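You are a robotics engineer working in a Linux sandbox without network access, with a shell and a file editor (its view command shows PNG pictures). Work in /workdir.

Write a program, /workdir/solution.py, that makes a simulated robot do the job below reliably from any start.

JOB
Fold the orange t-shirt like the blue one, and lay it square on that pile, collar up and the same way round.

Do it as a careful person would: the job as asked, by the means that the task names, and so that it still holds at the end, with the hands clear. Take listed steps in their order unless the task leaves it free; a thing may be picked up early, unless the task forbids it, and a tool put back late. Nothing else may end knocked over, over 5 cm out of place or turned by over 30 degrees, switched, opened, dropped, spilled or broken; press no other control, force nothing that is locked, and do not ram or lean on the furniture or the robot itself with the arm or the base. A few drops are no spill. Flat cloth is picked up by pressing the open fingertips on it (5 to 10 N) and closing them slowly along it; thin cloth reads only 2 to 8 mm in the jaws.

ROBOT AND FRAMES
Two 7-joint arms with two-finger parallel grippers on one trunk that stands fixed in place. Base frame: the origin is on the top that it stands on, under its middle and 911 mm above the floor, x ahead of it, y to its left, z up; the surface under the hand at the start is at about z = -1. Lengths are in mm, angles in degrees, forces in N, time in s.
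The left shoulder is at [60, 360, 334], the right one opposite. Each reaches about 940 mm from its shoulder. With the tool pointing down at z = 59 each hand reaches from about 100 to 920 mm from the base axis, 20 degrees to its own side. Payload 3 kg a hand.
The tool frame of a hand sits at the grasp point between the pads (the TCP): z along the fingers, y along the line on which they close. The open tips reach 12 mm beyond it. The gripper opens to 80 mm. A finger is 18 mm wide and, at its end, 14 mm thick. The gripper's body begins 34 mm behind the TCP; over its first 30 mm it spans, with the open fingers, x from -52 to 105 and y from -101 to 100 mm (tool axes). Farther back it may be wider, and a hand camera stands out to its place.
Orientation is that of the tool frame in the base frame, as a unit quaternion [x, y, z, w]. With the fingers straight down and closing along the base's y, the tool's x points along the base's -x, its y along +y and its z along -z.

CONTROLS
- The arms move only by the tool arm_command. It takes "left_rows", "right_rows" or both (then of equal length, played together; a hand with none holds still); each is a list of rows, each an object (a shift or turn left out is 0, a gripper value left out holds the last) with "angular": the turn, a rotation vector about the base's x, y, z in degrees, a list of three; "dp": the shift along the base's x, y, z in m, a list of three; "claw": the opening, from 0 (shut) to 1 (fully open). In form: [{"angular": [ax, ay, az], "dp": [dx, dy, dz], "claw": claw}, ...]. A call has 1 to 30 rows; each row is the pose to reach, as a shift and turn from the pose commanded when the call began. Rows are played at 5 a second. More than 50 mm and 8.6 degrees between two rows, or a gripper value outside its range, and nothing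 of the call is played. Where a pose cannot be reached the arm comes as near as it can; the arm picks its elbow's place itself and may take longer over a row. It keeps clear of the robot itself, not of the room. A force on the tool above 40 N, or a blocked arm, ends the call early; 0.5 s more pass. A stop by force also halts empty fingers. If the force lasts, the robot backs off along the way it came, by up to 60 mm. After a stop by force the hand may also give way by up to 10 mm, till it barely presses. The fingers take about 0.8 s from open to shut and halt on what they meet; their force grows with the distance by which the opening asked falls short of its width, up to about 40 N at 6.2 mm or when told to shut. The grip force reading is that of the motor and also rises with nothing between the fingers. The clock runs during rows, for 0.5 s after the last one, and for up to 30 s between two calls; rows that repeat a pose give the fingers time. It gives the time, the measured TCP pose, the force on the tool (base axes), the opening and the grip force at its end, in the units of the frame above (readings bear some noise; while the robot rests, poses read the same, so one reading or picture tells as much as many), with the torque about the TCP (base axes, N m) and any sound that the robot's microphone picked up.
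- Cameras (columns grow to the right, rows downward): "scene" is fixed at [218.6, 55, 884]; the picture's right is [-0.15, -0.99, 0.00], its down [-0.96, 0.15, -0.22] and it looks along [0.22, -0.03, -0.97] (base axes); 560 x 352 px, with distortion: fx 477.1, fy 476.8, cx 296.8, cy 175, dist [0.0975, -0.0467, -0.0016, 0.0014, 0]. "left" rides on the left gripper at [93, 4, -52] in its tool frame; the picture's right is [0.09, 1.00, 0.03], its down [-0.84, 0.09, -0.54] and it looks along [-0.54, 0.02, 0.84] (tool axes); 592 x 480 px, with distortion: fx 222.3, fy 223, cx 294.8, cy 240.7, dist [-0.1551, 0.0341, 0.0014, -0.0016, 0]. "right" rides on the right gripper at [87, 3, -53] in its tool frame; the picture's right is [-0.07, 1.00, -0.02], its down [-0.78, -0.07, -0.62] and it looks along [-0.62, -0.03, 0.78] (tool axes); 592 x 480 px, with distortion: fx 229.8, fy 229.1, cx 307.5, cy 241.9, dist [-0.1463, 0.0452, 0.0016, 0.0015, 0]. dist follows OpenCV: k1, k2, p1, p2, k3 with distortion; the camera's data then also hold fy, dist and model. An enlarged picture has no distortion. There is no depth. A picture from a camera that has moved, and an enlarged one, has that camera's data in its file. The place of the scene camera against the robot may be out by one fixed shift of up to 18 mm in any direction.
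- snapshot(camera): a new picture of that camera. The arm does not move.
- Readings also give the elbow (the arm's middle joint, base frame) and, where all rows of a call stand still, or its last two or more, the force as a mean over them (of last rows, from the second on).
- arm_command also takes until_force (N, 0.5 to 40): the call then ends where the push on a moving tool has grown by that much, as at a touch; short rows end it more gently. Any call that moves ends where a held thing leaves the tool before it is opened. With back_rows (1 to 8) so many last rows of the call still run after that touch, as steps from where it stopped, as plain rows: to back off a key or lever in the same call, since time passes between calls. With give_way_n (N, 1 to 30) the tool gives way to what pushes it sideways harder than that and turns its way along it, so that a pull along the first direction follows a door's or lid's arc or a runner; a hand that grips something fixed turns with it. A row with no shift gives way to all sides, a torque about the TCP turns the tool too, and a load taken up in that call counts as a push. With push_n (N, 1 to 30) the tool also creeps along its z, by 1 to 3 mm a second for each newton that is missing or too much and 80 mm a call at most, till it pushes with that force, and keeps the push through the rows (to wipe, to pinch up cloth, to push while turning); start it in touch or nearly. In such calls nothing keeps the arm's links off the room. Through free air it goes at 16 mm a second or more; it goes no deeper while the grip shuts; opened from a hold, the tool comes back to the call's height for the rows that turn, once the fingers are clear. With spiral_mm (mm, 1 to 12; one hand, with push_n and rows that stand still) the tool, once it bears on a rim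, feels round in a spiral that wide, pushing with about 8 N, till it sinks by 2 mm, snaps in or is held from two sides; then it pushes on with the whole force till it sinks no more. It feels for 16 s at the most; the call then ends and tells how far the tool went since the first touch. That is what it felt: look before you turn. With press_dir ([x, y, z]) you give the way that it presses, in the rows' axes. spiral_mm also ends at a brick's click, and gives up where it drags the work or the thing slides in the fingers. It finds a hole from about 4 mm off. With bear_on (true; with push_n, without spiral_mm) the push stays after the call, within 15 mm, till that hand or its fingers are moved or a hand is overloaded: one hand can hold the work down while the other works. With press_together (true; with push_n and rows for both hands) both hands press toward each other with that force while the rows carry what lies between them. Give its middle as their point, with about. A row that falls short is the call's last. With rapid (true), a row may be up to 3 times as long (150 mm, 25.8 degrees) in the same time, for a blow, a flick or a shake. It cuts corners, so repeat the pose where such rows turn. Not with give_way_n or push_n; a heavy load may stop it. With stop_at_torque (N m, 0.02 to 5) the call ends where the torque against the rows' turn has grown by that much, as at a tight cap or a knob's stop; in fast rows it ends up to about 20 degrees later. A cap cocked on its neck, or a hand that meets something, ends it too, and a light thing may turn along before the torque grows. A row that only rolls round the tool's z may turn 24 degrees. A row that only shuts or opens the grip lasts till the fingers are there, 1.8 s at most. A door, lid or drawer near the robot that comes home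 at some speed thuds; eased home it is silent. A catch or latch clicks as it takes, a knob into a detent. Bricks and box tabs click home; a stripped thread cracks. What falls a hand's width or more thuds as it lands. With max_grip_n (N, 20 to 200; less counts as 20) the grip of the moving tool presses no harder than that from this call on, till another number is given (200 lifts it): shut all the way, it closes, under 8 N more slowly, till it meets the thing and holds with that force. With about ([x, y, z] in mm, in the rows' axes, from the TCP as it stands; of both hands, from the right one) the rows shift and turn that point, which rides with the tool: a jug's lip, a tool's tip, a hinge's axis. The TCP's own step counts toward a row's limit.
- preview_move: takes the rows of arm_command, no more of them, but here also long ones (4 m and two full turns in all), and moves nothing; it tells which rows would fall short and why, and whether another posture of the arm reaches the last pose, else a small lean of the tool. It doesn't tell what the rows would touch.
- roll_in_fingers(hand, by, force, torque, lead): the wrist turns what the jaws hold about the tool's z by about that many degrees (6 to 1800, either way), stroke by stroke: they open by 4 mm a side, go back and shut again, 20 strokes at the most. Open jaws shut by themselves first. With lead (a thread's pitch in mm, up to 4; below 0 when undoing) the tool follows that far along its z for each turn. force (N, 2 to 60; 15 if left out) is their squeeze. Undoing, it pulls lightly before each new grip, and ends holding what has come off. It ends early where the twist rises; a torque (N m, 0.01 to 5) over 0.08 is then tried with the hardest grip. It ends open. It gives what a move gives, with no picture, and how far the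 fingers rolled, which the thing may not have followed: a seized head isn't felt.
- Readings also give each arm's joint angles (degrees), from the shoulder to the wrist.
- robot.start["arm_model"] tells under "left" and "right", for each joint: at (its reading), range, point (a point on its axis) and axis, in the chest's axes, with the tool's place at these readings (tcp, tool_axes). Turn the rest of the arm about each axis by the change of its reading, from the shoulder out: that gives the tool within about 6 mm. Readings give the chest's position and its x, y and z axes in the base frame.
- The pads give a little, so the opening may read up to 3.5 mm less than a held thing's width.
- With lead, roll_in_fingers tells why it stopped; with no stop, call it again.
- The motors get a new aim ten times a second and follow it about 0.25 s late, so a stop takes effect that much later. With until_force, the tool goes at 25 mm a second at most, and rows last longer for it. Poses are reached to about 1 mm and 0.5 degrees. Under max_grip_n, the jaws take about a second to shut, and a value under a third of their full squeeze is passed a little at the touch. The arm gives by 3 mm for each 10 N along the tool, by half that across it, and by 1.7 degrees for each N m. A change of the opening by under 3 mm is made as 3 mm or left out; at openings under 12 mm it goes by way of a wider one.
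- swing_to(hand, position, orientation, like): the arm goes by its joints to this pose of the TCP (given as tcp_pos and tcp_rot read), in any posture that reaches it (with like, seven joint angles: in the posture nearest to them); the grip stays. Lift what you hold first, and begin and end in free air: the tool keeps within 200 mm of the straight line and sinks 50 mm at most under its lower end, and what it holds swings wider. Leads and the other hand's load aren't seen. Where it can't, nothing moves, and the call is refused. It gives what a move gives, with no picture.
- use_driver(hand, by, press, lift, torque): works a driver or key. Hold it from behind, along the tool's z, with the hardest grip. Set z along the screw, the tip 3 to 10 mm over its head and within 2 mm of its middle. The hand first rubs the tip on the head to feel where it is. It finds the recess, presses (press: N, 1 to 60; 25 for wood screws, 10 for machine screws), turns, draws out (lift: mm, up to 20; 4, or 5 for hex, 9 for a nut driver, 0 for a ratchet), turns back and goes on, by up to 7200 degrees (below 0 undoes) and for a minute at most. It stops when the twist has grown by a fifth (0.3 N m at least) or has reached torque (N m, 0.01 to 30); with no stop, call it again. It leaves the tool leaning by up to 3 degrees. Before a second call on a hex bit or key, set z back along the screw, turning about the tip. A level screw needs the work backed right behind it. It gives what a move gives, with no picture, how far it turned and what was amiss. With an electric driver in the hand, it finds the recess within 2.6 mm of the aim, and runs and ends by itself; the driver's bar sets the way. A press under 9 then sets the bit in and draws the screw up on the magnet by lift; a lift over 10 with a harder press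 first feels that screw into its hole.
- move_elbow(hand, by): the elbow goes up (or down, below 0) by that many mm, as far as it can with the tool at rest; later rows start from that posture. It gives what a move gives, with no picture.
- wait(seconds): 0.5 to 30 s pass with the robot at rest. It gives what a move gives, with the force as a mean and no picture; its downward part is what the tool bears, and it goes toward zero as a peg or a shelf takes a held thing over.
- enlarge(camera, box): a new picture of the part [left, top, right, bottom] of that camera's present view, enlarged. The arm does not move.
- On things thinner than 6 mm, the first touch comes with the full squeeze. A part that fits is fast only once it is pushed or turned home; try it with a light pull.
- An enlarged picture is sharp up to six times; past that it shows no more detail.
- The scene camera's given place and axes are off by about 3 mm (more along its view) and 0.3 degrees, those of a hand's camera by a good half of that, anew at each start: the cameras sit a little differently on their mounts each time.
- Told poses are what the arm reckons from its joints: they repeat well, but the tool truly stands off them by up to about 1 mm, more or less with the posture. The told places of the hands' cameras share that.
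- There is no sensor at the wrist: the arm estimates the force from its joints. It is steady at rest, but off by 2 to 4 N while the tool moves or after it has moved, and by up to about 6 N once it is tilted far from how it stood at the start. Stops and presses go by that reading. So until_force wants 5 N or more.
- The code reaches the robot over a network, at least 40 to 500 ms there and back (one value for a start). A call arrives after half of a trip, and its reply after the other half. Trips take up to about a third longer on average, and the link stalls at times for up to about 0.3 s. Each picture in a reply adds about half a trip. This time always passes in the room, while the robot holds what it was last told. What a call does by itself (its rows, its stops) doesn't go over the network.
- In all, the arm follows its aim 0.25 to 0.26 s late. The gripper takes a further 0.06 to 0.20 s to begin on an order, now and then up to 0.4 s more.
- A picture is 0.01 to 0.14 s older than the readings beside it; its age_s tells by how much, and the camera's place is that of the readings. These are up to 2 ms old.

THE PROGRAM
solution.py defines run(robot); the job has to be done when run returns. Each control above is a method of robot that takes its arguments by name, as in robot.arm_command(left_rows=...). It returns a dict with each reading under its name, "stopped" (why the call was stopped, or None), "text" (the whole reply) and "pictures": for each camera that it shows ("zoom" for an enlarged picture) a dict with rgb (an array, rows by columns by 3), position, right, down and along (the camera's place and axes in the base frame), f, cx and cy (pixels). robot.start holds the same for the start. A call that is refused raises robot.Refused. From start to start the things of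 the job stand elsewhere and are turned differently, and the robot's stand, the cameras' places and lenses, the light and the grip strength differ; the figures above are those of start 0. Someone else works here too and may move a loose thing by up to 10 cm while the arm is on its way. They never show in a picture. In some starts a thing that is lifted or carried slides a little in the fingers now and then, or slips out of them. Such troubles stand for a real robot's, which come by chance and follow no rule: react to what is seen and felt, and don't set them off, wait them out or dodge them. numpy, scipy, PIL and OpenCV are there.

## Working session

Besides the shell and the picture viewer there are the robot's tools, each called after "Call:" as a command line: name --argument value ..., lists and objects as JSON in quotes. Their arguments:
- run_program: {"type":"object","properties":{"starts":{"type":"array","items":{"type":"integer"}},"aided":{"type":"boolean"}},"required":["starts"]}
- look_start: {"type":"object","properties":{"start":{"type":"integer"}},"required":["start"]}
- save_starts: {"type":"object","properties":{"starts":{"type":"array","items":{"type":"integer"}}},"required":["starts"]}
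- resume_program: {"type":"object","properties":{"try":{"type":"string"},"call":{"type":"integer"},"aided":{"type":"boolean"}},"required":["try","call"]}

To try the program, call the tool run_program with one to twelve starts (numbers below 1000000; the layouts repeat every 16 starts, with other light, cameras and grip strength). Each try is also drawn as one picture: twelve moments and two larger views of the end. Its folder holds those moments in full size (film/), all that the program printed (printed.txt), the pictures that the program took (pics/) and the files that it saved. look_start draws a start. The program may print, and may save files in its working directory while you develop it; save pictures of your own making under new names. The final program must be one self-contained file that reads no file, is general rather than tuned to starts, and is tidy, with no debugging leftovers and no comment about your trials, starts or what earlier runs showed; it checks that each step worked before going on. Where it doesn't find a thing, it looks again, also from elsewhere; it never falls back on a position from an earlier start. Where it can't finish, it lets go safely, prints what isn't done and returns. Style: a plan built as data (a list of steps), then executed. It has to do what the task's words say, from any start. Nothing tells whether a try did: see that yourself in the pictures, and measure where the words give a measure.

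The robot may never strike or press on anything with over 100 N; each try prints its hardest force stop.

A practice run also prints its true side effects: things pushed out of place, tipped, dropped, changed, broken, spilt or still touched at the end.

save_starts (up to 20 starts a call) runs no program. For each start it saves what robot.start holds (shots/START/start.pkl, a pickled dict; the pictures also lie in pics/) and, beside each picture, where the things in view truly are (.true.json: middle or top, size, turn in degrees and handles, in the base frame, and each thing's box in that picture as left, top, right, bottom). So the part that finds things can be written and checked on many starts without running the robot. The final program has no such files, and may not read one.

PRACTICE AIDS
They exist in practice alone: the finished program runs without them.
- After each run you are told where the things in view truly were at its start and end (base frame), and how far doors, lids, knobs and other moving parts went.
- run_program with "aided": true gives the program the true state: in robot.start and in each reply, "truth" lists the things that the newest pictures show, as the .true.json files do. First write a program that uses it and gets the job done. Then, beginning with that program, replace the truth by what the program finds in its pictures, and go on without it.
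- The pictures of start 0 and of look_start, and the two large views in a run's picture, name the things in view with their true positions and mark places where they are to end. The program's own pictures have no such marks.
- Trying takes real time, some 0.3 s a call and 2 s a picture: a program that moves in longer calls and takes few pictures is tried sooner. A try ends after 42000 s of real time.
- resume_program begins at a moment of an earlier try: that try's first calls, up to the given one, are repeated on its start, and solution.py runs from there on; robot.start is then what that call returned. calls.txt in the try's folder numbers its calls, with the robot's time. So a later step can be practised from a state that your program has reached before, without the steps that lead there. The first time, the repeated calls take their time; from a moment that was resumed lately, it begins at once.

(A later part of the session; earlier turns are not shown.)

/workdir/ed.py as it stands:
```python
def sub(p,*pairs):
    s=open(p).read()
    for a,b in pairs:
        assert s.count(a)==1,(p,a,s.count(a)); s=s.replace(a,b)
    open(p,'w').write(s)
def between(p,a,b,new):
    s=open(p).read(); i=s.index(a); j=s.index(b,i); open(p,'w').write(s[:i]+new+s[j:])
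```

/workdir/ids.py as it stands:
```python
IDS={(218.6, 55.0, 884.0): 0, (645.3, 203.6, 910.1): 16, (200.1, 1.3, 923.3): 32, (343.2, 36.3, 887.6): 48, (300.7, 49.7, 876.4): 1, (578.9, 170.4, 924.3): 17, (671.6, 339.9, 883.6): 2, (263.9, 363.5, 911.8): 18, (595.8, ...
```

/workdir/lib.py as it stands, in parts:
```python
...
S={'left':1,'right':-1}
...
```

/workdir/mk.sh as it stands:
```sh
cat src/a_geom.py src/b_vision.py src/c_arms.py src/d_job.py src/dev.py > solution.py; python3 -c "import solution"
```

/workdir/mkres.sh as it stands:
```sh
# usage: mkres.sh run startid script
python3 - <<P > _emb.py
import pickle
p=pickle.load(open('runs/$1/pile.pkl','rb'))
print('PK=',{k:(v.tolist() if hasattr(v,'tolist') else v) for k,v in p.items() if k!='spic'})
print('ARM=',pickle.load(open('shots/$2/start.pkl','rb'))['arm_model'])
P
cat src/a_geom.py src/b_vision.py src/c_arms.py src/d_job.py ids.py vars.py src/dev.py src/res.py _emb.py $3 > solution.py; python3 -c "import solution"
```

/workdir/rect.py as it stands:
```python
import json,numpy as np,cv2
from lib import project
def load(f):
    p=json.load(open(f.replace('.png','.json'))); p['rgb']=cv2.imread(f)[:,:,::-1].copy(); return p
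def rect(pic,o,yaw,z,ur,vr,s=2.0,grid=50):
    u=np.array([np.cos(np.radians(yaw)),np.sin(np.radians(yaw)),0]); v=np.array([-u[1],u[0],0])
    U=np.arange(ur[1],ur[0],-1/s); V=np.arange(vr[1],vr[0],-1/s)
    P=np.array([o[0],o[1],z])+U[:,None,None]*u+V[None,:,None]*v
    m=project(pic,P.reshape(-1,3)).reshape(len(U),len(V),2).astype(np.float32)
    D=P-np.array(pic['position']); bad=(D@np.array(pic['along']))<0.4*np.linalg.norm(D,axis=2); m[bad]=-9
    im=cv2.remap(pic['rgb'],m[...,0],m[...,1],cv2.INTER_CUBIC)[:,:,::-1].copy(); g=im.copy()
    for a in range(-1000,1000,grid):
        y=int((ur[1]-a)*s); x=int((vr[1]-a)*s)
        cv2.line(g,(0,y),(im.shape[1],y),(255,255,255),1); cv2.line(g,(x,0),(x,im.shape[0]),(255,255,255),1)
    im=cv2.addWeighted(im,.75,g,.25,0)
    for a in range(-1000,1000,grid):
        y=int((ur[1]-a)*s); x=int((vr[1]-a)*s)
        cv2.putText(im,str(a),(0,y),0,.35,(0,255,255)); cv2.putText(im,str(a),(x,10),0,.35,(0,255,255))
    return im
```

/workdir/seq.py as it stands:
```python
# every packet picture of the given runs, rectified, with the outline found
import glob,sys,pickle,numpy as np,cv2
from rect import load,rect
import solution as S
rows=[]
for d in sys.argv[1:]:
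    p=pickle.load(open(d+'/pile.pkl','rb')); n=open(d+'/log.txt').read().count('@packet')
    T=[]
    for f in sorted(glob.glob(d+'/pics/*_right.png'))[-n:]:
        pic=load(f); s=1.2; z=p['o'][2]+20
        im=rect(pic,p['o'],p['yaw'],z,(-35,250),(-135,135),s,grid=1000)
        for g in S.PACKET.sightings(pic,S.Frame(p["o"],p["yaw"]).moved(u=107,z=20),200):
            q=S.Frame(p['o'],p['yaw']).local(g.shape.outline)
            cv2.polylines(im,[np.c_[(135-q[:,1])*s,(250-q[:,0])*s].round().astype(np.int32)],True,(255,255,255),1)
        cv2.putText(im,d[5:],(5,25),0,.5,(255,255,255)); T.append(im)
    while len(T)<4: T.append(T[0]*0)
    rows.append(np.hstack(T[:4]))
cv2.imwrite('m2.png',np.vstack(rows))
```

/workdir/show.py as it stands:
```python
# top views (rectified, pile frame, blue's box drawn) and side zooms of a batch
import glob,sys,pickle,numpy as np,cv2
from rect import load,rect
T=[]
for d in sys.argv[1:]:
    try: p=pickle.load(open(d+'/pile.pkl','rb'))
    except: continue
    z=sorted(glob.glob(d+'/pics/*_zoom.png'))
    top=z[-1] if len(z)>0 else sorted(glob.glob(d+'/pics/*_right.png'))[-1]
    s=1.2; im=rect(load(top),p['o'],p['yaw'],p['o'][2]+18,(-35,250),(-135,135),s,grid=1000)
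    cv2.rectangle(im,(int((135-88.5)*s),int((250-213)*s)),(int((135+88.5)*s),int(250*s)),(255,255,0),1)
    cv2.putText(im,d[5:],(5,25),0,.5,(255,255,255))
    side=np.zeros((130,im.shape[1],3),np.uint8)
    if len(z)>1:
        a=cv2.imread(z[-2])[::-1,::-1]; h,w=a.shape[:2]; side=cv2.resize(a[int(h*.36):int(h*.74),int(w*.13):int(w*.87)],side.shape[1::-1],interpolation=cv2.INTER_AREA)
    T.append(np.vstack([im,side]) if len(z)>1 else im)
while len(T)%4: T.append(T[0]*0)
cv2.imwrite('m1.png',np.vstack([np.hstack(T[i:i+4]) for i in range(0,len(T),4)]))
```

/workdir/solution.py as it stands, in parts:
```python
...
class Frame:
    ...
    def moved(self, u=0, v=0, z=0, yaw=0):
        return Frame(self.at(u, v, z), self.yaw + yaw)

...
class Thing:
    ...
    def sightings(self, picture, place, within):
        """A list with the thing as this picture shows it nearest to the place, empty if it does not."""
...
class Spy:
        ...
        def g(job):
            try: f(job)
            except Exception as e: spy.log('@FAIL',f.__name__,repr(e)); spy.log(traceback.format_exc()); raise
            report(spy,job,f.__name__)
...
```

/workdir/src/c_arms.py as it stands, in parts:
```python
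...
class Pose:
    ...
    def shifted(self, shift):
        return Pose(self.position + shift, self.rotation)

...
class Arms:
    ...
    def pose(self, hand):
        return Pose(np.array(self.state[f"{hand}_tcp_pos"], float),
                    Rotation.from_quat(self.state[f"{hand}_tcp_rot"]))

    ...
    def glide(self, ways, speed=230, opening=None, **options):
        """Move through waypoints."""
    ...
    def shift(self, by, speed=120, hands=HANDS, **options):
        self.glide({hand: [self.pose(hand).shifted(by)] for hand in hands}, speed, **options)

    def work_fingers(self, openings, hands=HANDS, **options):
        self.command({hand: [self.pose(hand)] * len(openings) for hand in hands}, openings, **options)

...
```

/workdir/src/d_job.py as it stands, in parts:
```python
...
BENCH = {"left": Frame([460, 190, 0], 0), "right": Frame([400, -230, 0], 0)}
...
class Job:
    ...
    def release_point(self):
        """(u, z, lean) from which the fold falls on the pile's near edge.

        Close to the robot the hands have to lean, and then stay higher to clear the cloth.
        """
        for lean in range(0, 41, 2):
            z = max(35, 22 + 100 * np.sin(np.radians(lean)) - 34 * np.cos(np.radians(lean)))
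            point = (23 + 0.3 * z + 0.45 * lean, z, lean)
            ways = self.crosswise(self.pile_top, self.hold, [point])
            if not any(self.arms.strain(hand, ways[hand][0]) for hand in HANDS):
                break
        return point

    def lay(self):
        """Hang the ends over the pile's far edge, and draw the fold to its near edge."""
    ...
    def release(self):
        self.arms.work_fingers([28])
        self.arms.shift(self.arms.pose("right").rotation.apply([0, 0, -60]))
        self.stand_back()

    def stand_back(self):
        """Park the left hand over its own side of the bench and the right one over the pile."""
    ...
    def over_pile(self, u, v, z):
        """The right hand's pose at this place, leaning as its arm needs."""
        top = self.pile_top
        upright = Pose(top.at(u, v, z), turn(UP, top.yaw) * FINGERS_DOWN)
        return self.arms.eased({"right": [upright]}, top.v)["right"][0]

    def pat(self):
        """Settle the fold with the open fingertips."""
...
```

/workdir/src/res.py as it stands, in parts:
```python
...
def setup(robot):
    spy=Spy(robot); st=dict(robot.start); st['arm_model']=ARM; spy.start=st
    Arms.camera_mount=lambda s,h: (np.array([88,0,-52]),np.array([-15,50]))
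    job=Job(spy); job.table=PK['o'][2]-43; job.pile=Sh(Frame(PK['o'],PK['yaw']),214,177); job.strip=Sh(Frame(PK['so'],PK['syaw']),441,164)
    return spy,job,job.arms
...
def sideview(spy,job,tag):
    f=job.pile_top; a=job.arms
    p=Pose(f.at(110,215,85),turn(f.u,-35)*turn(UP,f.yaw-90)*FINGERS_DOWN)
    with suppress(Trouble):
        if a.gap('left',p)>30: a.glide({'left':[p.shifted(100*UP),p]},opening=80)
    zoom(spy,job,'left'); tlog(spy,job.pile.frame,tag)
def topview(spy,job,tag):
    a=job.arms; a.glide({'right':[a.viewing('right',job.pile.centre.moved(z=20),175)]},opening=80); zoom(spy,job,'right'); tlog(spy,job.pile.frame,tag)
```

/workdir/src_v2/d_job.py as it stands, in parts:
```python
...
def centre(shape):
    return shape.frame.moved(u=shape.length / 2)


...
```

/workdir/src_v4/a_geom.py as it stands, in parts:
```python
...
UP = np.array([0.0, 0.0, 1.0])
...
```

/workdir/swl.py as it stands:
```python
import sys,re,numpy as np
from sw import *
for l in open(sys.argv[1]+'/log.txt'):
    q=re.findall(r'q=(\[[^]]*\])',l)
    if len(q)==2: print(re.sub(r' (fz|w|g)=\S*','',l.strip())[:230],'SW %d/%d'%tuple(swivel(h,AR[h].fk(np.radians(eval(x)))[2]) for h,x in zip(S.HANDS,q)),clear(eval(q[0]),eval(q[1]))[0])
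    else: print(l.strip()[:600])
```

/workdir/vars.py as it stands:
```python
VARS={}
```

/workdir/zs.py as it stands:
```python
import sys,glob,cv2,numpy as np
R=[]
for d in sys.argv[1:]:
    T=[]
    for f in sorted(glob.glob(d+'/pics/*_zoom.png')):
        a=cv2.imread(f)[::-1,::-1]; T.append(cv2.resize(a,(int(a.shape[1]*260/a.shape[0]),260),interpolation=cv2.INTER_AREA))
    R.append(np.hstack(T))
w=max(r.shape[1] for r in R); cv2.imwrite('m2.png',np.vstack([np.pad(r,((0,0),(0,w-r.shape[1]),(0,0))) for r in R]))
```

Call:
resume_program --try "034_start207" --call 39 --aided true

```text
start 207: the program ran to its end; ended at 117 s after 21 calls; force stops 0; side effects: none; picture: runs/035_start207/film.png
truly, at the start (base frame, mm): orange t-shirt middle [435.0, 119.0, -5.0], its own corners (two of the hem, then the upper outer ends) [[262.0, 345.0, -5.0], [165.0, 26.0, -5.0], [472.0, -156.0, -4.0], [618.0, 327.0, -4.0]], the middle of its top edge [629.0, 60.0, -5.0], 100% lying open; corn relish jar middle [839.0, -92.0, 54.0], turned 176.0 degrees; splint basket middle [688.0, 487.0, 36.0], turned -96.0 degrees; spreader disc middle [860.0, 102.0, 3.0], turned -8.0 degrees
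truly, at the end (base frame, mm): orange t-shirt middle [297.0, -294.0, 51.0], its own corners (two of the hem, then the upper outer ends) [[399.0, -281.0, 51.0], [404.0, -318.0, 56.0], [331.0, -235.0, 54.0], [363.0, -321.0, 56.0]], the middle of its top edge [404.0, -275.0, 55.0], 26% lying open; folded blue t-shirt middle [315.0, -299.0, 29.0]; folded yellow t-shirt middle [310.0, -305.0, 10.0]; linen board middle [314.0, -303.0, -3.0], turned -87.0 degrees
```

```bash
cd /workdir && grep '^@' runs/035*/log.txt; python3 zs.py runs/035*
```

```text
@rel corn [[193, -87, 11], [195, 90, 18], [2, 84, 14], [2, -76, 17]] neck [[201, 11, 15]] top 36
@rel corn [[193, -87, 11], [195, 90, 18], [2, 84, 14], [2, -76, 17]] neck [[201, 11, 15]] top 36
@pat corn [[194, -86, 2], [194, 90, 18], [-1, 84, 4], [0, -77, 9]] neck [[200, 11, 16]] top 31
@pat corn [[194, -86, 2], [194, 90, 18], [-1, 84, 4], [0, -77, 9]] neck [[200, 11, 16]] top 31
```

View /workdir/m2.png

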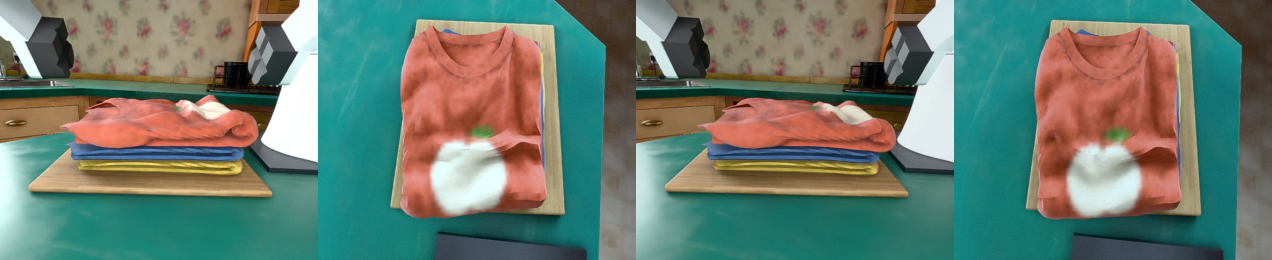

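```bash
cd /workdir && cat > x5.py <<'P'
def run(robot):
    spy,job,a=setup(robot); top=job.pile_top
    if MODE=='wide':
        a.work_fingers([14,20,28,36,44,52,60]); a.shift(60*UP+15*top.u)
    if MODE=='up':
        a.work_fingers([28]); a.shift(60*UP+8*top.u,60)
    if MODE=='low':
        with suppress(Trouble): a.shift(-12*UP-6*top.u,25,until_force=8)
        a.work_fingers([14,20,28,36,44]); a.shift(a.pose("right").rotation.apply([0, 0, -60]))
    if MODE=='stroke':
        job.release()
        for v in (22,-22):
            low=job.over_pile(42,v,22); high=low.shifted(8*top.u+40*UP)
            a.glide({'right':[high]},opening=80); a.glide({'right':[low]},speed=25,until_force=6)
            a.glide({'right':[job.over_pile(32,v,22)]},speed=25); a.glide({'right':[high]},speed=100)
        a.glide({"right": [job.over_pile(150, 0, 170)]})
    else: job.stand_back(); job.pat()
    sideview(spy,job,MODE); topview(spy,job,MODE)
P
cat > mv.sh <<'P'
echo "MODE='$3'" > vars.py; sh mkres.sh $1 11 $2
P
sh mv.sh 034_start207 x5.py wide
```

```text
(no output)
```

Call:
resume_program --try "034_start207" --call 39 --aided true

```text
start 207: the program ran to its end; ended at 125 s after 16 calls; force stops 0; side effects: none; picture: runs/036_start207/film.png
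truly, at the start (base frame, mm): orange t-shirt middle [435.0, 119.0, -5.0], its own corners (two of the hem, then the upper outer ends) [[262.0, 345.0, -5.0], [165.0, 26.0, -5.0], [472.0, -156.0, -4.0], [618.0, 327.0, -4.0]], the middle of its top edge [629.0, 60.0, -5.0], 100% lying open; corn relish jar middle [839.0, -92.0, 54.0], turned 176.0 degrees; splint basket middle [688.0, 487.0, 36.0], turned -96.0 degrees; spreader disc middle [860.0, 102.0, 3.0], turned -8.0 degrees
truly, at the end (base frame, mm): orange t-shirt middle [298.0, -294.0, 51.0], its own corners (two of the hem, then the upper outer ends) [[400.0, -281.0, 51.0], [405.0, -318.0, 55.0], [332.0, -236.0, 54.0], [363.0, -321.0, 56.0]], the middle of its top edge [405.0, -275.0, 54.0], 26% lying open; folded blue t-shirt middle [315.0, -299.0, 29.0]; folded yellow t-shirt middle [310.0, -305.0, 10.0]; linen board middle [314.0, -303.0, -3.0], turned -87.0 degrees
```

```bash
cd /workdir && sh mv.sh 034_start207 x5.py up
```

```text
(no output)
```

Call:
resume_program --try "034_start207" --call 39 --aided true

```text
start 207: the program ran to its end; ended at 115 s after 16 calls; force stops 0; side effects: none; picture: runs/037_start207/film.png
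truly, at the start (base frame, mm): orange t-shirt middle [435.0, 119.0, -5.0], its own corners (two of the hem, then the upper outer ends) [[262.0, 345.0, -5.0], [165.0, 26.0, -5.0], [472.0, -156.0, -4.0], [618.0, 327.0, -4.0]], the middle of its top edge [629.0, 60.0, -5.0], 100% lying open; corn relish jar middle [839.0, -92.0, 54.0], turned 176.0 degrees; splint basket middle [688.0, 487.0, 36.0], turned -96.0 degrees; spreader disc middle [860.0, 102.0, 3.0], turned -8.0 degrees
truly, at the end (base frame, mm): orange t-shirt middle [297.0, -294.0, 51.0], its own corners (two of the hem, then the upper outer ends) [[400.0, -281.0, 51.0], [404.0, -317.0, 56.0], [331.0, -235.0, 54.0], [363.0, -321.0, 56.0]], the middle of its top edge [404.0, -275.0, 55.0], 26% lying open; folded blue t-shirt middle [315.0, -299.0, 29.0]; folded yellow t-shirt middle [310.0, -305.0, 10.0]; linen board middle [314.0, -303.0, -3.0], turned -87.0 degrees
```

```bash
cd /workdir && sh mv.sh 034_start207 x5.py stroke
```

```text
(no output)
```

Call:
resume_program --try "034_start207" --call 39 --aided true

```text
start 207: the program ran to its end; ended at 117 s after 18 calls; force stops 0; side effects: none; picture: runs/038_start207/film.png
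truly, at the start (base frame, mm): orange t-shirt middle [435.0, 119.0, -5.0], its own corners (two of the hem, then the upper outer ends) [[262.0, 345.0, -5.0], [165.0, 26.0, -5.0], [472.0, -156.0, -4.0], [618.0, 327.0, -4.0]], the middle of its top edge [629.0, 60.0, -5.0], 100% lying open; corn relish jar middle [839.0, -92.0, 54.0], turned 176.0 degrees; splint basket middle [688.0, 487.0, 36.0], turned -96.0 degrees; spreader disc middle [860.0, 102.0, 3.0], turned -8.0 degrees
truly, at the end (base frame, mm): orange t-shirt middle [295.0, -294.0, 50.0], its own corners (two of the hem, then the upper outer ends) [[398.0, -281.0, 51.0], [401.0, -318.0, 57.0], [329.0, -236.0, 54.0], [361.0, -322.0, 56.0]], the middle of its top edge [400.0, -276.0, 55.0], 26% lying open; folded blue t-shirt middle [314.0, -299.0, 29.0]; folded yellow t-shirt middle [310.0, -305.0, 10.0]; linen board middle [314.0, -303.0, -3.0], turned -87.0 degrees
```

```bash
cd /workdir && for d in runs/03[678]*; do grep '^@' $d/log.txt | tail -1; done; python3 zs.py runs/03[678]*
```

```text
@wide corn [[194, -86, 11], [195, 90, 17], [-2, 83, 5], [2, -78, 10]] neck [[201, 11, 15]] top 31
@up corn [[194, -86, 2], [194, 90, 18], [-1, 85, 4], [0, -77, 10]] neck [[200, 11, 16]] top 32
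@stroke corn [[191, -87, 2], [191, 90, 21], [-3, 84, 3], [-3, -76, 10]] neck [[196, 11, 16]] top 30
```

View /workdir/m2.png

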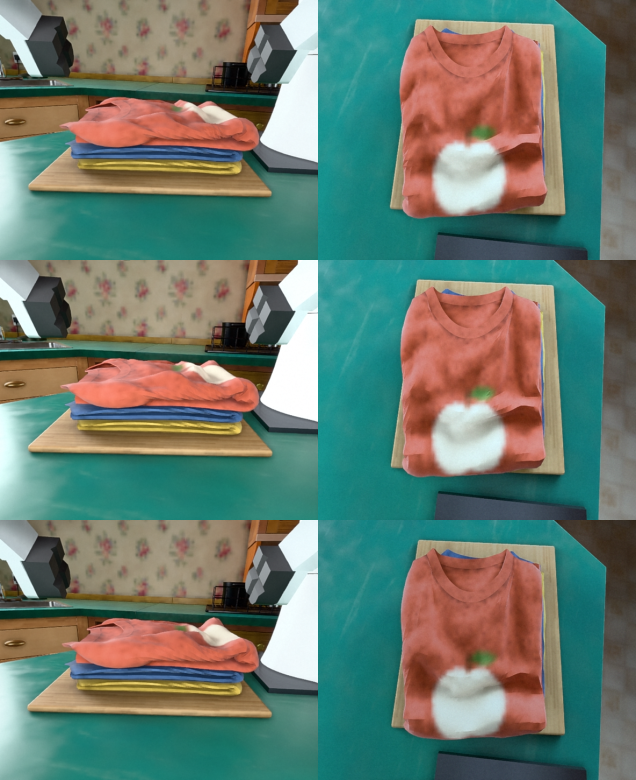

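```bash
cd /workdir && cat > x6.py <<'P'
def run(robot):
    spy,job,a=setup(robot); top=job.pile_top
    job.release_point=lambda: eval(MODE)
    job.lay(); job.release(); job.pat()
    sideview(spy,job,MODE); topview(spy,job,MODE)
P
sh mv.sh 034_start207 x6.py 58,60,32
```

```text
(no output)
```

Call:
resume_program --try "034_start207" --call 38 --aided true

```text
start 207: the program ran to its end; ended at 109 s after 17 calls; force stops 0; side effects: none; picture: runs/039_start207/film.png
truly, at the start (base frame, mm): orange t-shirt middle [435.0, 119.0, -5.0], its own corners (two of the hem, then the upper outer ends) [[262.0, 345.0, -5.0], [165.0, 26.0, -5.0], [472.0, -156.0, -4.0], [618.0, 327.0, -4.0]], the middle of its top edge [629.0, 60.0, -5.0], 100% lying open; corn relish jar middle [839.0, -92.0, 54.0], turned 176.0 degrees; splint basket middle [688.0, 487.0, 36.0], turned -96.0 degrees; spreader disc middle [860.0, 102.0, 3.0], turned -8.0 degrees
truly, at the end (base frame, mm): orange t-shirt middle [295.0, -295.0, 51.0], its own corners (two of the hem, then the upper outer ends) [[398.0, -282.0, 51.0], [402.0, -318.0, 56.0], [330.0, -237.0, 54.0], [361.0, -322.0, 56.0]], the middle of its top edge [401.0, -277.0, 55.0], 26% lying open; folded blue t-shirt middle [315.0, -299.0, 29.0]; folded yellow t-shirt middle [310.0, -305.0, 10.0]; linen board middle [314.0, -303.0, -3.0], turned -87.0 degrees
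```

Call:
resume_program --try "034_start188" --call 54 --aided true

```text
start 188: the program ran to its end; ended at 138 s after 17 calls; force stops 0; side effects: none; picture: runs/040_start188/film.png
truly, at the start (base frame, mm): orange t-shirt middle [463.0, 142.0, 0.0], its own corners (two of the hem, then the upper outer ends) [[220.0, 291.0, 0.0], [244.0, -41.0, 0.0], [596.0, -101.0, 0.0], [558.0, 401.0, 3.0]], the middle of its top edge [665.0, 157.0, 0.0], 100% lying open; splint basket middle [596.0, 519.0, 40.0], turned -88.0 degrees; folded blue t-shirt middle [294.0, -202.0, 35.0]; folded yellow t-shirt middle [290.0, -209.0, 16.0]; linen board middle [294.0, -206.0, 2.0], turned -80.0 degrees
truly, at the end (base frame, mm): orange t-shirt middle [291.0, -297.0, 39.0], its own corners (two of the hem, then the upper outer ends) [[402.0, -282.0, 44.0], [388.0, -331.0, 8.0], [323.0, -240.0, 57.0], [341.0, -318.0, 15.0]], the middle of its top edge [401.0, -298.0, 33.0], 23% lying open; folded blue t-shirt middle [294.0, -203.0, 34.0]; folded yellow t-shirt middle [290.0, -209.0, 15.0]; linen board middle [294.0, -206.0, 2.0], turned -80.0 degrees
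```

```bash
cd /workdir && sed -n '52,56p' runs/034_start188/calls.txt; for d in runs/039* runs/040*; do grep '^@' $d/log.txt | tail -1; done; python3 zs.py runs/039* runs/040*
```

```text
52 103.9 s arm_command
53 104.0 s snapshot
54 104.2 s snapshot
55 110.1 s arm_command
56 115.7 s arm_command
@58,60,32 corn [[194, -85, 7], [191, 89, 22], [-4, 84, -1], [-4, -77, 7]] neck [[197, 10, 16]] top 30
@58,60,32 corn [[180, -78, -20], [198, 64, 26], [7, 88, 17], [-23, -64, -31]] neck [[195, -11, -6]] top 38
```

View /workdir/m2.png

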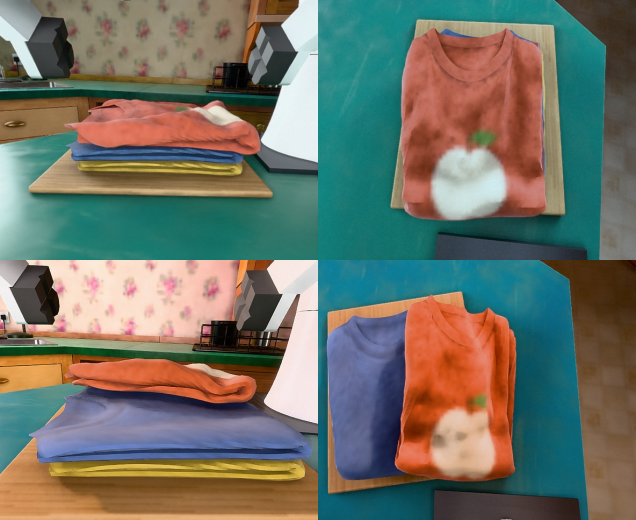

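```bash
cd /workdir && python3 - <<'P'
from ed import *
sub('src/d_job.py',
("z = max(35, 22 + 100 * np.sin(np.radians(lean)) - 34 * np.cos(np.radians(lean)))","z = max(35, 1.85 * lean)"),
("(23 + 0.3 * z + 0.45 * lean, z, lean)","(15 + 0.58 * z + 0.42 * lean, z, lean)"),
("and then stay higher to clear the cloth.","and then stay higher so as not to kink the cloth."))
P
sh mk.sh && python3 fake.py 024_start28 12 2>&1 | tail -12; python3 seq.py runs/034_start200 && python3 - <<'P'
import glob,pickle,numpy as np
from rect import load
import solution as S
for d in sorted(glob.glob('runs/03[234]*')):
    p=pickle.load(open(d+'/pile.pkl','rb')); F=sorted(glob.glob(d+'/pics/*.png'))[3:5]; o=[]
    for f in F:
        for th,z in ((S.SHIRT,0),(S.PILE,35)):
            o+=[th.name[-14:-8]+str(round(np.linalg.norm(g.shape.centre.origin-S.BENCH[th.hand].origin))) for g in th.sightings(load(f),S.BENCH[th.hand].moved(z=z),700)]
    print(d[5:],*o,end=' | ')
P
```

```text
The orange t-shirt lies folded on the pile.
@measure table -3.7 pile [191, -224, 41] W 177.0 L 214 touch True span 519
 @pinch_side moved 11 table -3.0 [8, 8]
 @measure_strip r [-79, -79, -81, -87, -80] l [78, 79, 82, 80, 79] L 441
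 @pinch_middle moved 7 [8, 8]
 @bring_to_pile moved 8 [8, 8]
 @lay [57, 52, 28]
 @packet edges [[-7, -13], [10, -2]] size (235, 193) pile (217, 182) bulge [10, 10]
 @packet edges [[-7, -13], [10, -2]] size (235, 193) pile (217, 182) bulge [10, 10]
 @packet edges [[-7, -13], [10, -2]] size (235, 193) pile (217, 182) bulge [10, 10]
 4.428194999694824
032_start160 orange195 orange197 d blue169 | 032_start162 orange61 d blue112 orange68 d blue113 | 032_start163 orange71 d blue62 orange70 d blue60 | 032_start166 orange38 d blue64 orange35 d blue65 | 032_start168 orange71 d blue73 orange68 d blue76 | 032_start169 orange53 d blue93 orange59 d blue88 | 032_start170 orange26 d blue57 orange27 d blue59 | 032_start171 orange20 d blue93 orange18 d blue91 | 032_start173 orange91 d blue135 orange86 d blue138 | 032_start174 orange123 d blue115 orange130 d blue105 | 032_start175 orange74 d blue108 orange82 d blue116 | 033_start171 orange19 d blue93 orange18 d blue91 | 033_start177 orange82 d blue53 orange85 d blue53 | 033_start180 orange33 d blue76 orange34 d blue72 | 033_start181 orange74 d blue72 orange78 d blue70 | 033_start183 orange103 d blue55 orange108 d blue54 | 033_start187 orange20 d blue91 orange19 d blue87 | 033_start188 orange48 d blue116 orange48 d blue121 | 033_start189 orange86 d blue131 orange86 d blue137 | 033_start190 orange129 d blue113 orange128 d blue107 | 033_start191 orange79 d blue120 orange78 d blue116 | 033_start192 orange199 d blue176 orange194 d blue168 | 034_start187 orange20 d blue91 orange20 d blue87 | 034_start188 orange48 d blue116 orange48 d blue121 | 034_start194 orange63 d blue109 orange63 d blue116 | 034_start195 orange69 d blue65 orange69 d blue62 | 034_start196 orange32 d blue71 orange41 d blue73 | 034_start198 orange38 d blue62 orange41 d blue67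 | 034_start200 orange72 d blue77 orange66 d blue77 | 034_start201 orange55 d blue94 orange57 d blue92 | 034_start205 orange88 d blue132 orange90 d blue137 | 034_start206 orange127 d blue111 orange126 d blue107 | 034_start207 orange78 d blue113 orange76 d blue114 | 034_start208 orange195 orange194 d blue167 | 
```

Call:
run_program --starts '[200,209,213,215,217,219,220,222,223,224,236,238]'

```text
start 200: the program ran to its end; ended at 117 s after 54 calls; force stops 0; side effects: none; picture: runs/041_start200/film.png
truly, at the start (base frame, mm): orange t-shirt middle [446.0, 263.0, -7.0], its own corners (two of the hem, then the upper outer ends) [[172.0, 345.0, -7.0], [281.0, 30.0, -7.0], [636.0, 62.0, -6.0], [472.0, 539.0, -6.0]], the middle of its top edge [637.0, 329.0, -7.0], 100% lying open; folded blue t-shirt middle [423.0, -164.0, 29.0]; folded yellow t-shirt middle [419.0, -171.0, 9.0]; linen board middle [423.0, -168.0, -5.0], turned -80.0 degrees; splint basket middle [451.0, 669.0, 34.0], turned -91.0 degrees; cider vinegar bottle middle [900.0, 139.0, 98.0], turned -178.0 degrees
truly, at the end (base frame, mm): orange t-shirt middle [417.0, -162.0, 49.0], its own corners (two of the hem, then the upper outer ends) [[521.0, -126.0, 46.0], [524.0, -173.0, 52.0], [434.0, -94.0, 57.0], [480.0, -198.0, 48.0]], the middle of its top edge [524.0, -141.0, 49.0], 26% lying open; folded blue t-shirt middle [422.0, -164.0, 27.0]; folded yellow t-shirt middle [419.0, -171.0, 8.0]; linen board middle [423.0, -168.0, -5.0], turned -80.0 degrees
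truly, parts that move: peninsula drawer slides from 0 (shut) to 382 (open) mm: -0 at the start, -0 to -0 on the way, -0 at the end
The orange t-shirt lies folded on the pile.

start 209: the program ran to its end; ended at 107 s after 54 calls; force stops 0; side effects: none; picture: runs/041_start209/film.png
truly, at the start (base frame, mm): orange t-shirt middle [531.0, 129.0, -4.0], its own corners (two of the hem, then the upper outer ends) [[342.0, 344.0, -5.0], [267.0, 19.0, -4.0], [585.0, -142.0, -4.0], [699.0, 349.0, -4.0]], the middle of its top edge [728.0, 83.0, -5.0], 100% lying open; oregano shaker middle [540.0, 583.0, 40.0], turned 34.0 degrees; cider vinegar bottle middle [923.0, -65.0, 101.0], turned 179.0 degrees; splint basket middle [736.0, 507.0, 36.0], turned -98.0 degrees; folded blue t-shirt middle [379.0, -262.0, 31.0]; folded yellow t-shirt middle [372.0, -268.0, 11.0]; linen board middle [377.0, -266.0, -2.0], turned -101.0 degrees
truly, at the end (base frame, mm): orange t-shirt middle [365.0, -264.0, 52.0], its own corners (two of the hem, then the upper outer ends) [[469.0, -276.0, 52.0], [464.0, -309.0, 56.0], [407.0, -209.0, 54.0], [371.0, -355.0, 50.0]], the middle of its top edge [479.0, -273.0, 54.0], 26% lying open; folded blue t-shirt middle [378.0, -262.0, 30.0]; folded yellow t-shirt middle [372.0, -268.0, 11.0]; linen board middle [377.0, -266.0, -2.0], turned -101.0 degrees
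truly, parts that move: peninsula drawer slides from 0 (shut) to 382 (open) mm: -0 at the start, -0 to -0 on the way, -0 at the end
The orange t-shirt lies folded on the pile.

start 213: the program ran to its end; ended at 120 s after 54 calls; force stops 0; side effects: none; picture: runs/041_start213/film.png
truly, at the start (base frame, mm): orange t-shirt middle [447.0, 119.0, -7.0], its own corners (two of the hem, then the upper outer ends) [[252.0, 328.0, -8.0], [187.0, 2.0, -7.0], [509.0, -151.0, -7.0], [609.0, 344.0, -6.0]], the middle of its top edge [645.0, 79.0, -8.0], 100% lying open; green goblet middle [863.0, -105.0, 66.0], turned 39.0 degrees; splint basket middle [634.0, 542.0, 33.0], turned -103.0 degrees; corn relish jar middle [317.0, 570.0, 52.0], turned 39.0 degrees; spreader disc middle [900.0, 139.0, 1.0], turned 37.0 degrees; coffee strainer middle [821.0, 244.0, 13.0], turned 37.0 degrees; coil spring middle [908.0, 232.0, 3.0], turned 37.0 degrees; red tray middle [913.0, 231.0, -3.0], turned 37.0 degrees
truly, at the end (base frame, mm): orange t-shirt middle [336.0, -260.0, 48.0], its own corners (two of the hem, then the upper outer ends) [[439.0, -207.0, 45.0], [444.0, -268.0, 48.0], [349.0, -188.0, 57.0], [392.0, -309.0, 49.0]], the middle of its top edge [439.0, -220.0, 47.0], 26% lying open; folded blue t-shirt middle [346.0, -259.0, 27.0]; folded yellow t-shirt middle [342.0, -266.0, 8.0]; linen board middle [346.0, -263.0, -5.0], turned -77.0 degrees
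truly, parts that move: peninsula drawer slides from 0 (shut) to 382 (open) mm: 0 at the start, 0 to 0 on the way, 0 at the end
The orange t-shirt lies folded on the pile.

start 215: the program ran to its end; ended at 101 s after 54 calls; force stops 0; side effects: none; picture: runs/041_start215/film.png
truly, at the start (base frame, mm): orange t-shirt middle [530.0, 103.0, -8.0], its own corners (two of the hem, then the upper outer ends) [[283.0, 246.0, -8.0], [315.0, -85.0, -8.0], [668.0, -137.0, -7.0], [619.0, 365.0, -7.0]], the middle of its top edge [731.0, 122.0, -8.0], 100% lying open; black olives can middle [476.0, 596.0, 45.0], turned 176.0 degrees; splint basket middle [736.0, 553.0, 33.0], turned -74.0 degrees; folded blue t-shirt middle [361.0, -229.0, 28.0]; laundry starch box middle [945.0, -115.0, 60.0], turned 33.0 degrees; folded yellow t-shirt middle [355.0, -235.0, 8.0]; linen board middle [359.0, -233.0, -6.0], turned -99.0 degrees
truly, at the end (base frame, mm): orange t-shirt middle [347.0, -226.0, 47.0], its own corners (two of the hem, then the upper outer ends) [[470.0, -227.0, 47.0], [465.0, -261.0, 52.0], [368.0, -171.0, 52.0], [353.0, -307.0, 48.0]], the middle of its top edge [452.0, -230.0, 49.0], 24% lying open; folded blue t-shirt middle [360.0, -229.0, 26.0]; folded yellow t-shirt middle [354.0, -234.0, 7.0]; linen board middle [359.0, -233.0, -6.0], turned -99.0 degrees
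truly, parts that move: peninsula drawer slides from 0 (shut) to 382 (open) mm: 40.4 at the start, 40.4 to 40.4 on the way, 40.4 at the end
The orange t-shirt lies folded on the pile.

start 217: the program ran to its end; ended at 118 s after 54 calls; force stops 0; side effects: none; picture: runs/041_start217/film.png
truly, at the start (base frame, mm): orange t-shirt middle [519.0, 161.0, -1.0], its own corners (two of the hem, then the upper outer ends) [[299.0, 343.0, -2.0], [276.0, 11.0, -1.0], [616.0, -99.0, -1.0], [650.0, 404.0, -1.0]], the middle of its top edge [721.0, 147.0, -2.0], 100% lying open; splint basket middle [557.0, 637.0, 39.0], turned -67.0 degrees; black olives can middle [949.0, 65.0, 51.0], turned -53.0 degrees; folded blue t-shirt middle [320.0, -224.0, 34.0]; folded yellow t-shirt middle [312.0, -228.0, 14.0]; linen board middle [317.0, -227.0, 0.0], turned -114.0 degrees
truly, at the end (base frame, mm): orange t-shirt middle [308.0, -220.0, 53.0], its own corners (two of the hem, then the upper outer ends) [[425.0, -222.0, 52.0], [401.0, -286.0, 54.0], [361.0, -169.0, 59.0], [330.0, -287.0, 54.0]], the middle of its top edge [410.0, -259.0, 52.0], 27% lying open; folded blue t-shirt middle [319.0, -224.0, 32.0]; folded yellow t-shirt middle [312.0, -228.0, 14.0]; linen board middle [317.0, -227.0, 0.0], turned -114.0 degrees
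truly, parts that move: peninsula drawer slides from 0 (shut) to 382 (open) mm: -0 at the start, -0 to -0 on the way, -0 at the end
The orange t-shirt lies folded on the pile.

start 219: the program ran to its end; ended at 145 s after 70 calls; force stops 0; side effects: none; picture: runs/041_start219/film.png
truly, at the start (base frame, mm): orange t-shirt middle [463.0, 176.0, 2.0], its own corners (two of the hem, then the upper outer ends) [[200.0, 285.0, 1.0], [275.0, -39.0, 2.0], [632.0, -44.0, 2.0], [517.0, 447.0, 7.0]], the middle of its top edge [660.0, 222.0, 1.0], 100% lying open; splint basket middle [605.0, 577.0, 42.0], turned -80.0 degrees; folded blue t-shirt middle [320.0, -235.0, 37.0]; folded yellow t-shirt middle [314.0, -241.0, 17.0]; linen board middle [318.0, -239.0, 3.0], turned -92.0 degrees; cider vinegar bottle middle [900.0, 16.0, 106.0], turned -67.0 degrees; coffee strainer middle [819.0, 359.0, 21.0], turned 33.0 degrees
truly, at the end (base frame, mm): orange t-shirt middle [312.0, -237.0, 57.0], its own corners (two of the hem, then the upper outer ends) [[421.0, -220.0, 56.0], [413.0, -252.0, 62.0], [350.0, -172.0, 67.0], [352.0, -304.0, 59.0]], the middle of its top edge [423.0, -226.0, 60.0], 25% lying open; folded blue t-shirt middle [319.0, -235.0, 35.0]; folded yellow t-shirt middle [314.0, -241.0, 16.0]; linen board middle [318.0, -239.0, 3.0], turned -92.0 degrees
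truly, parts that move: peninsula drawer slides from 0 (shut) to 382 (open) mm: 59 at the start, 59 to 59 on the way, 59 at the end
The orange t-shirt lies folded on the pile.

start 220: the program ran to its end; ended at 152 s after 70 calls; force stops 0; side effects: none; picture: runs/041_start220/film.png
truly, at the start (base frame, mm): orange t-shirt middle [463.0, 142.0, 0.0], its own corners (two of the hem, then the upper outer ends) [[220.0, 291.0, 0.0], [244.0, -41.0, 0.0], [596.0, -101.0, 0.0], [558.0, 401.0, 3.0]], the middle of its top edge [665.0, 157.0, 0.0], 100% lying open; splint basket middle [596.0, 519.0, 40.0], turned -88.0 degrees; oregano shaker middle [880.0, -69.0, 44.0], turned 171.0 degrees
truly, at the end (base frame, mm): orange t-shirt middle [289.0, -200.0, 56.0], its own corners (two of the hem, then the upper outer ends) [[390.0, -146.0, 51.0], [396.0, -215.0, 53.0], [313.0, -130.0, 63.0], [348.0, -256.0, 57.0]], the middle of its top edge [395.0, -171.0, 52.0], 26% lying open; folded blue t-shirt middle [294.0, -202.0, 34.0]; folded yellow t-shirt middle [290.0, -209.0, 15.0]; linen board middle [294.0, -206.0, 2.0], turned -80.0 degrees; splint basket middle [596.0, 519.0, 40.0], turned -88.0 degrees
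truly, parts that move: peninsula drawer slides from 0 (shut) to 382 (open) mm: -0 at the start, -0 to -0 on the way, -0 at the end
The orange t-shirt lies folded on the pile.

start 222: the program ran to its end; ended at 113 s after 54 calls; force stops 0; side effects: none; picture: runs/041_start222/film.png
truly, at the start (base frame, mm): orange t-shirt middle [533.0, 75.0, 2.0], its own corners (two of the hem, then the upper outer ends) [[389.0, 322.0, 1.0], [253.0, 18.0, 2.0], [535.0, -202.0, 2.0], [740.0, 259.0, 2.0]], the middle of its top edge [718.0, -7.0, 1.0], 100% lying open; splint basket middle [745.0, 512.0, 42.0], turned -79.0 degrees; laundry starch box middle [961.0, -43.0, 70.0], turned 166.0 degrees; folded blue t-shirt middle [304.0, -207.0, 37.0]; folded yellow t-shirt middle [296.0, -211.0, 18.0]; linen board middle [301.0, -210.0, 4.0], turned -114.0 degrees
truly, at the end (base frame, mm): orange t-shirt middle [290.0, -199.0, 58.0], its own corners (two of the hem, then the upper outer ends) [[403.0, -221.0, 55.0], [372.0, -259.0, 64.0], [343.0, -147.0, 67.0], [299.0, -275.0, 58.0]], the middle of its top edge [399.0, -223.0, 59.0], 26% lying open; folded blue t-shirt middle [303.0, -207.0, 36.0]; linen board middle [301.0, -210.0, 4.0], turned -114.0 degrees
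The orange t-shirt lies folded on the pile.

start 223: the program ran to its end; ended at 101 s after 54 calls; force stops 0; side effects: none; picture: runs/041_start223/film.png
truly, at the start (base frame, mm): orange t-shirt middle [435.0, 119.0, -5.0], its own corners (two of the hem, then the upper outer ends) [[262.0, 345.0, -5.0], [165.0, 27.0, -5.0], [472.0, -156.0, -4.0], [618.0, 327.0, -4.0]], the middle of its top edge [629.0, 60.0, -5.0], 100% lying open; splint basket middle [688.0, 488.0, 36.0], turned -96.0 degrees; nutmeg shaker middle [876.0, 355.0, 39.0], turned 156.0 degrees; folded blue t-shirt middle [316.0, -299.0, 31.0]; corn relish jar middle [840.0, -92.0, 54.0], turned 176.0 degrees; folded yellow t-shirt middle [310.0, -305.0, 11.0]; coffee strainer middle [879.0, 233.0, 15.0], turned -8.0 degrees; linen board middle [315.0, -303.0, -3.0], turned -87.0 degrees; spreader disc middle [860.0, 102.0, 3.0], turned -8.0 degrees
truly, at the end (base frame, mm): orange t-shirt middle [309.0, -296.0, 52.0], its own corners (two of the hem, then the upper outer ends) [[415.0, -260.0, 46.0], [412.0, -309.0, 55.0], [330.0, -231.0, 55.0], [366.0, -342.0, 49.0]], the middle of its top edge [421.0, -294.0, 51.0], 26% lying open; folded blue t-shirt middle [315.0, -299.0, 29.0]; folded yellow t-shirt middle [310.0, -305.0, 10.0]; linen board middle [315.0, -303.0, -3.0], turned -87.0 degrees
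truly, parts that move: peninsula drawer slides from 0 (shut) to 382 (open) mm: 27.6 at the start, 27.6 to 27.6 on the way, 27.6 at the end
The orange t-shirt lies folded on the pile.

start 224: the program ran to its end; ended at 107 s after 54 calls; force stops 0; side effects: none; picture: runs/041_start224/film.png
truly, at the start (base frame, mm): orange t-shirt middle [419.0, 2.0, 1.0], its own corners (two of the hem, then the upper outer ends) [[226.0, 212.0, 1.0], [158.0, -114.0, 1.0], [479.0, -269.0, 2.0], [582.0, 225.0, 2.0]], the middle of its top edge [617.0, -40.0, 1.0], 100% lying open; cider vinegar bottle middle [799.0, -216.0, 106.0], turned 175.0 degrees; splint basket middle [729.0, 423.0, 42.0], turned -102.0 degrees; spreader disc middle [877.0, 32.0, 9.0], turned 10.0 degrees
truly, at the end (base frame, mm): orange t-shirt middle [290.0, -356.0, 57.0], its own corners (two of the hem, then the upper outer ends) [[398.0, -389.0, 57.0], [376.0, -445.0, 57.0], [339.0, -306.0, 62.0], [275.0, -439.0, 61.0]], the middle of its top edge [390.0, -401.0, 57.0], 25% lying open; folded blue t-shirt middle [308.0, -364.0, 35.0]; folded yellow t-shirt middle [301.0, -367.0, 16.0]; linen board middle [306.0, -367.0, 3.0], turned -118.0 degrees; splint basket middle [729.0, 423.0, 42.0], turned -102.0 degrees
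truly, parts that move: peninsula drawer slides from 0 (shut) to 382 (open) mm: -0 at the start, -0 to -0 on the way, -0 at the end
The orange t-shirt lies folded on the pile.

start 236: the program ran to its end; ended at 168 s after 70 calls; force stops 0; side effects: none; picture: runs/041_start236/film.png
truly, at the start (base frame, mm): orange t-shirt middle [463.0, 142.0, 0.0], its own corners (two of the hem, then the upper outer ends) [[220.0, 291.0, 0.0], [244.0, -41.0, 0.0], [596.0, -101.0, 0.0], [558.0, 401.0, 3.0]], the middle of its top edge [665.0, 157.0, 0.0], 100% lying open; splint basket middle [596.0, 519.0, 40.0], turned -88.0 degrees; oregano shaker middle [880.0, -69.0, 44.0], turned 171.0 degrees; folded blue t-shirt middle [294.0, -202.0, 35.0]
truly, at the end (base frame, mm): orange t-shirt middle [293.0, -203.0, 55.0], its own corners (two of the hem, then the upper outer ends) [[395.0, -155.0, 53.0], [399.0, -212.0, 56.0], [331.0, -139.0, 62.0], [344.0, -259.0, 55.0]], the middle of its top edge [399.0, -169.0, 55.0], 27% lying open; folded blue t-shirt middle [294.0, -202.0, 33.0]; folded yellow t-shirt middle [290.0, -209.0, 15.0]; linen board middle [294.0, -206.0, 2.0], turned -80.0 degrees; splint basket middle [596.0, 519.0, 40.0], turned -88.0 degrees
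truly, parts that move: peninsula drawer slides from 0 (shut) to 382 (open) mm: -0 at the start, -0 to -0 on the way, -0 at the end
The orange t-shirt lies folded on the pile.

start 238: the program ran to its end; ended at 98 s after 54 calls; force stops 0; side effects: none; picture: runs/041_start238/film.png
truly, at the start (base frame, mm): orange t-shirt middle [533.0, 75.0, 2.0], its own corners (two of the hem, then the upper outer ends) [[389.0, 322.0, 1.0], [253.0, 18.0, 2.0], [535.0, -202.0, 2.0], [740.0, 259.0, 2.0]], the middle of its top edge [718.0, -7.0, 1.0], 100% lying open; splint basket middle [745.0, 512.0, 42.0], turned -79.0 degrees; folded blue t-shirt middle [304.0, -207.0, 37.0]; folded yellow t-shirt middle [296.0, -211.0, 18.0]; linen board middle [301.0, -210.0, 4.0], turned -114.0 degrees; laundry starch box middle [961.0, -43.0, 70.0], turned 166.0 degrees; coffee strainer middle [867.0, 253.0, 22.0], turned 31.0 degrees
truly, at the end (base frame, mm): orange t-shirt middle [292.0, -200.0, 57.0], its own corners (two of the hem, then the upper outer ends) [[392.0, -230.0, 57.0], [383.0, -266.0, 60.0], [341.0, -145.0, 61.0], [325.0, -271.0, 57.0]], the middle of its top edge [395.0, -242.0, 60.0], 26% lying open; folded blue t-shirt middle [303.0, -207.0, 35.0]; linen board middle [301.0, -210.0, 4.0], turned -114.0 degrees
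The orange t-shirt lies folded on the pile.
```

```bash
cd /workdir && python3 show.py runs/041*; for d in runs/041*; do echo $d minclr $(python3 swl.py $d | sed -n '/measure_strip/,/@lay/p' | grep '^#' | awk '{print $NF}' | sort -n | head -1) reach:$(grep -c "out of reach" $d/log.txt) $(grep '^@lay' $d/log.txt); grep '^@' $d/log.txt | grep -E 'packet' | head -n -1; done
```

```text
runs/041_start200 minclr 55 reach:0 @lay [35, 35, 0]
@packet edges [[-3, -3], [8, 5]] size (227, 189) pile (215, 180) bulge [10, 9]
runs/041_start209 minclr 58 reach:0 @lay [45, 37, 20]
@packet edges [[-4, -10], [8, -10]] size (228, 182) pile (216, 182) bulge [11, 5]
runs/041_start213 minclr 46 reach:0 @lay [48, 41, 22]
@packet edges [[-5, -4], [11, 4]] size (231, 189) pile (216, 181) bulge [8, 4]
runs/041_start215 minclr 53 reach:0 @lay [48, 41, 22]
@packet edges [[-2, 3], [2, -8]] size (222, 172) pile (217, 182) bulge [7, 2]
runs/041_start217 minclr 55 reach:0 @lay [69, 67, 36]
@packet edges [[-6, -4], [6, 7]] size (229, 193) pile (217, 183) bulge [5, 9]
runs/041_start219 minclr 63 reach:0 @lay [60, 56, 30]
@packet edges [[-3, -1], [12, 1]] size (232, 183) pile (217, 182) bulge [2, 4]
runs/041_start220 minclr 54 reach:0 @lay [60, 56, 30]
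@packet edges [[0, 3], [11, 4]] size (227, 183) pile (216, 181) bulge [3, 6]
runs/041_start222 minclr 70 reach:0 @lay [75, 74, 40]
@packet edges [[-9, 1], [6, 7]] size (233, 189) pile (218, 183) bulge [4, 7]
runs/041_start223 minclr 61 reach:0 @lay [60, 56, 30]
@packet edges [[-6, 0], [15, -1]] size (236, 178) pile (215, 179) bulge [6, 5]
runs/041_start224 minclr 51 reach:0 @lay [69, 67, 36]
@packet edges [[-10, -8], [0, -4]] size (226, 185) pile (215, 180) bulge [10, 7]
runs/041_start236 minclr 59 reach:0 @lay [60, 56, 30]
@packet edges [[2, -6], [20, 5]] size (233, 192) pile (215, 180) bulge [5, 4]
runs/041_start238 minclr 55 reach:0 @lay [72, 70, 38]
@packet edges [[-8, -3], [5, 5]] size (230, 191) pile (217, 183) bulge [7, 8]
```

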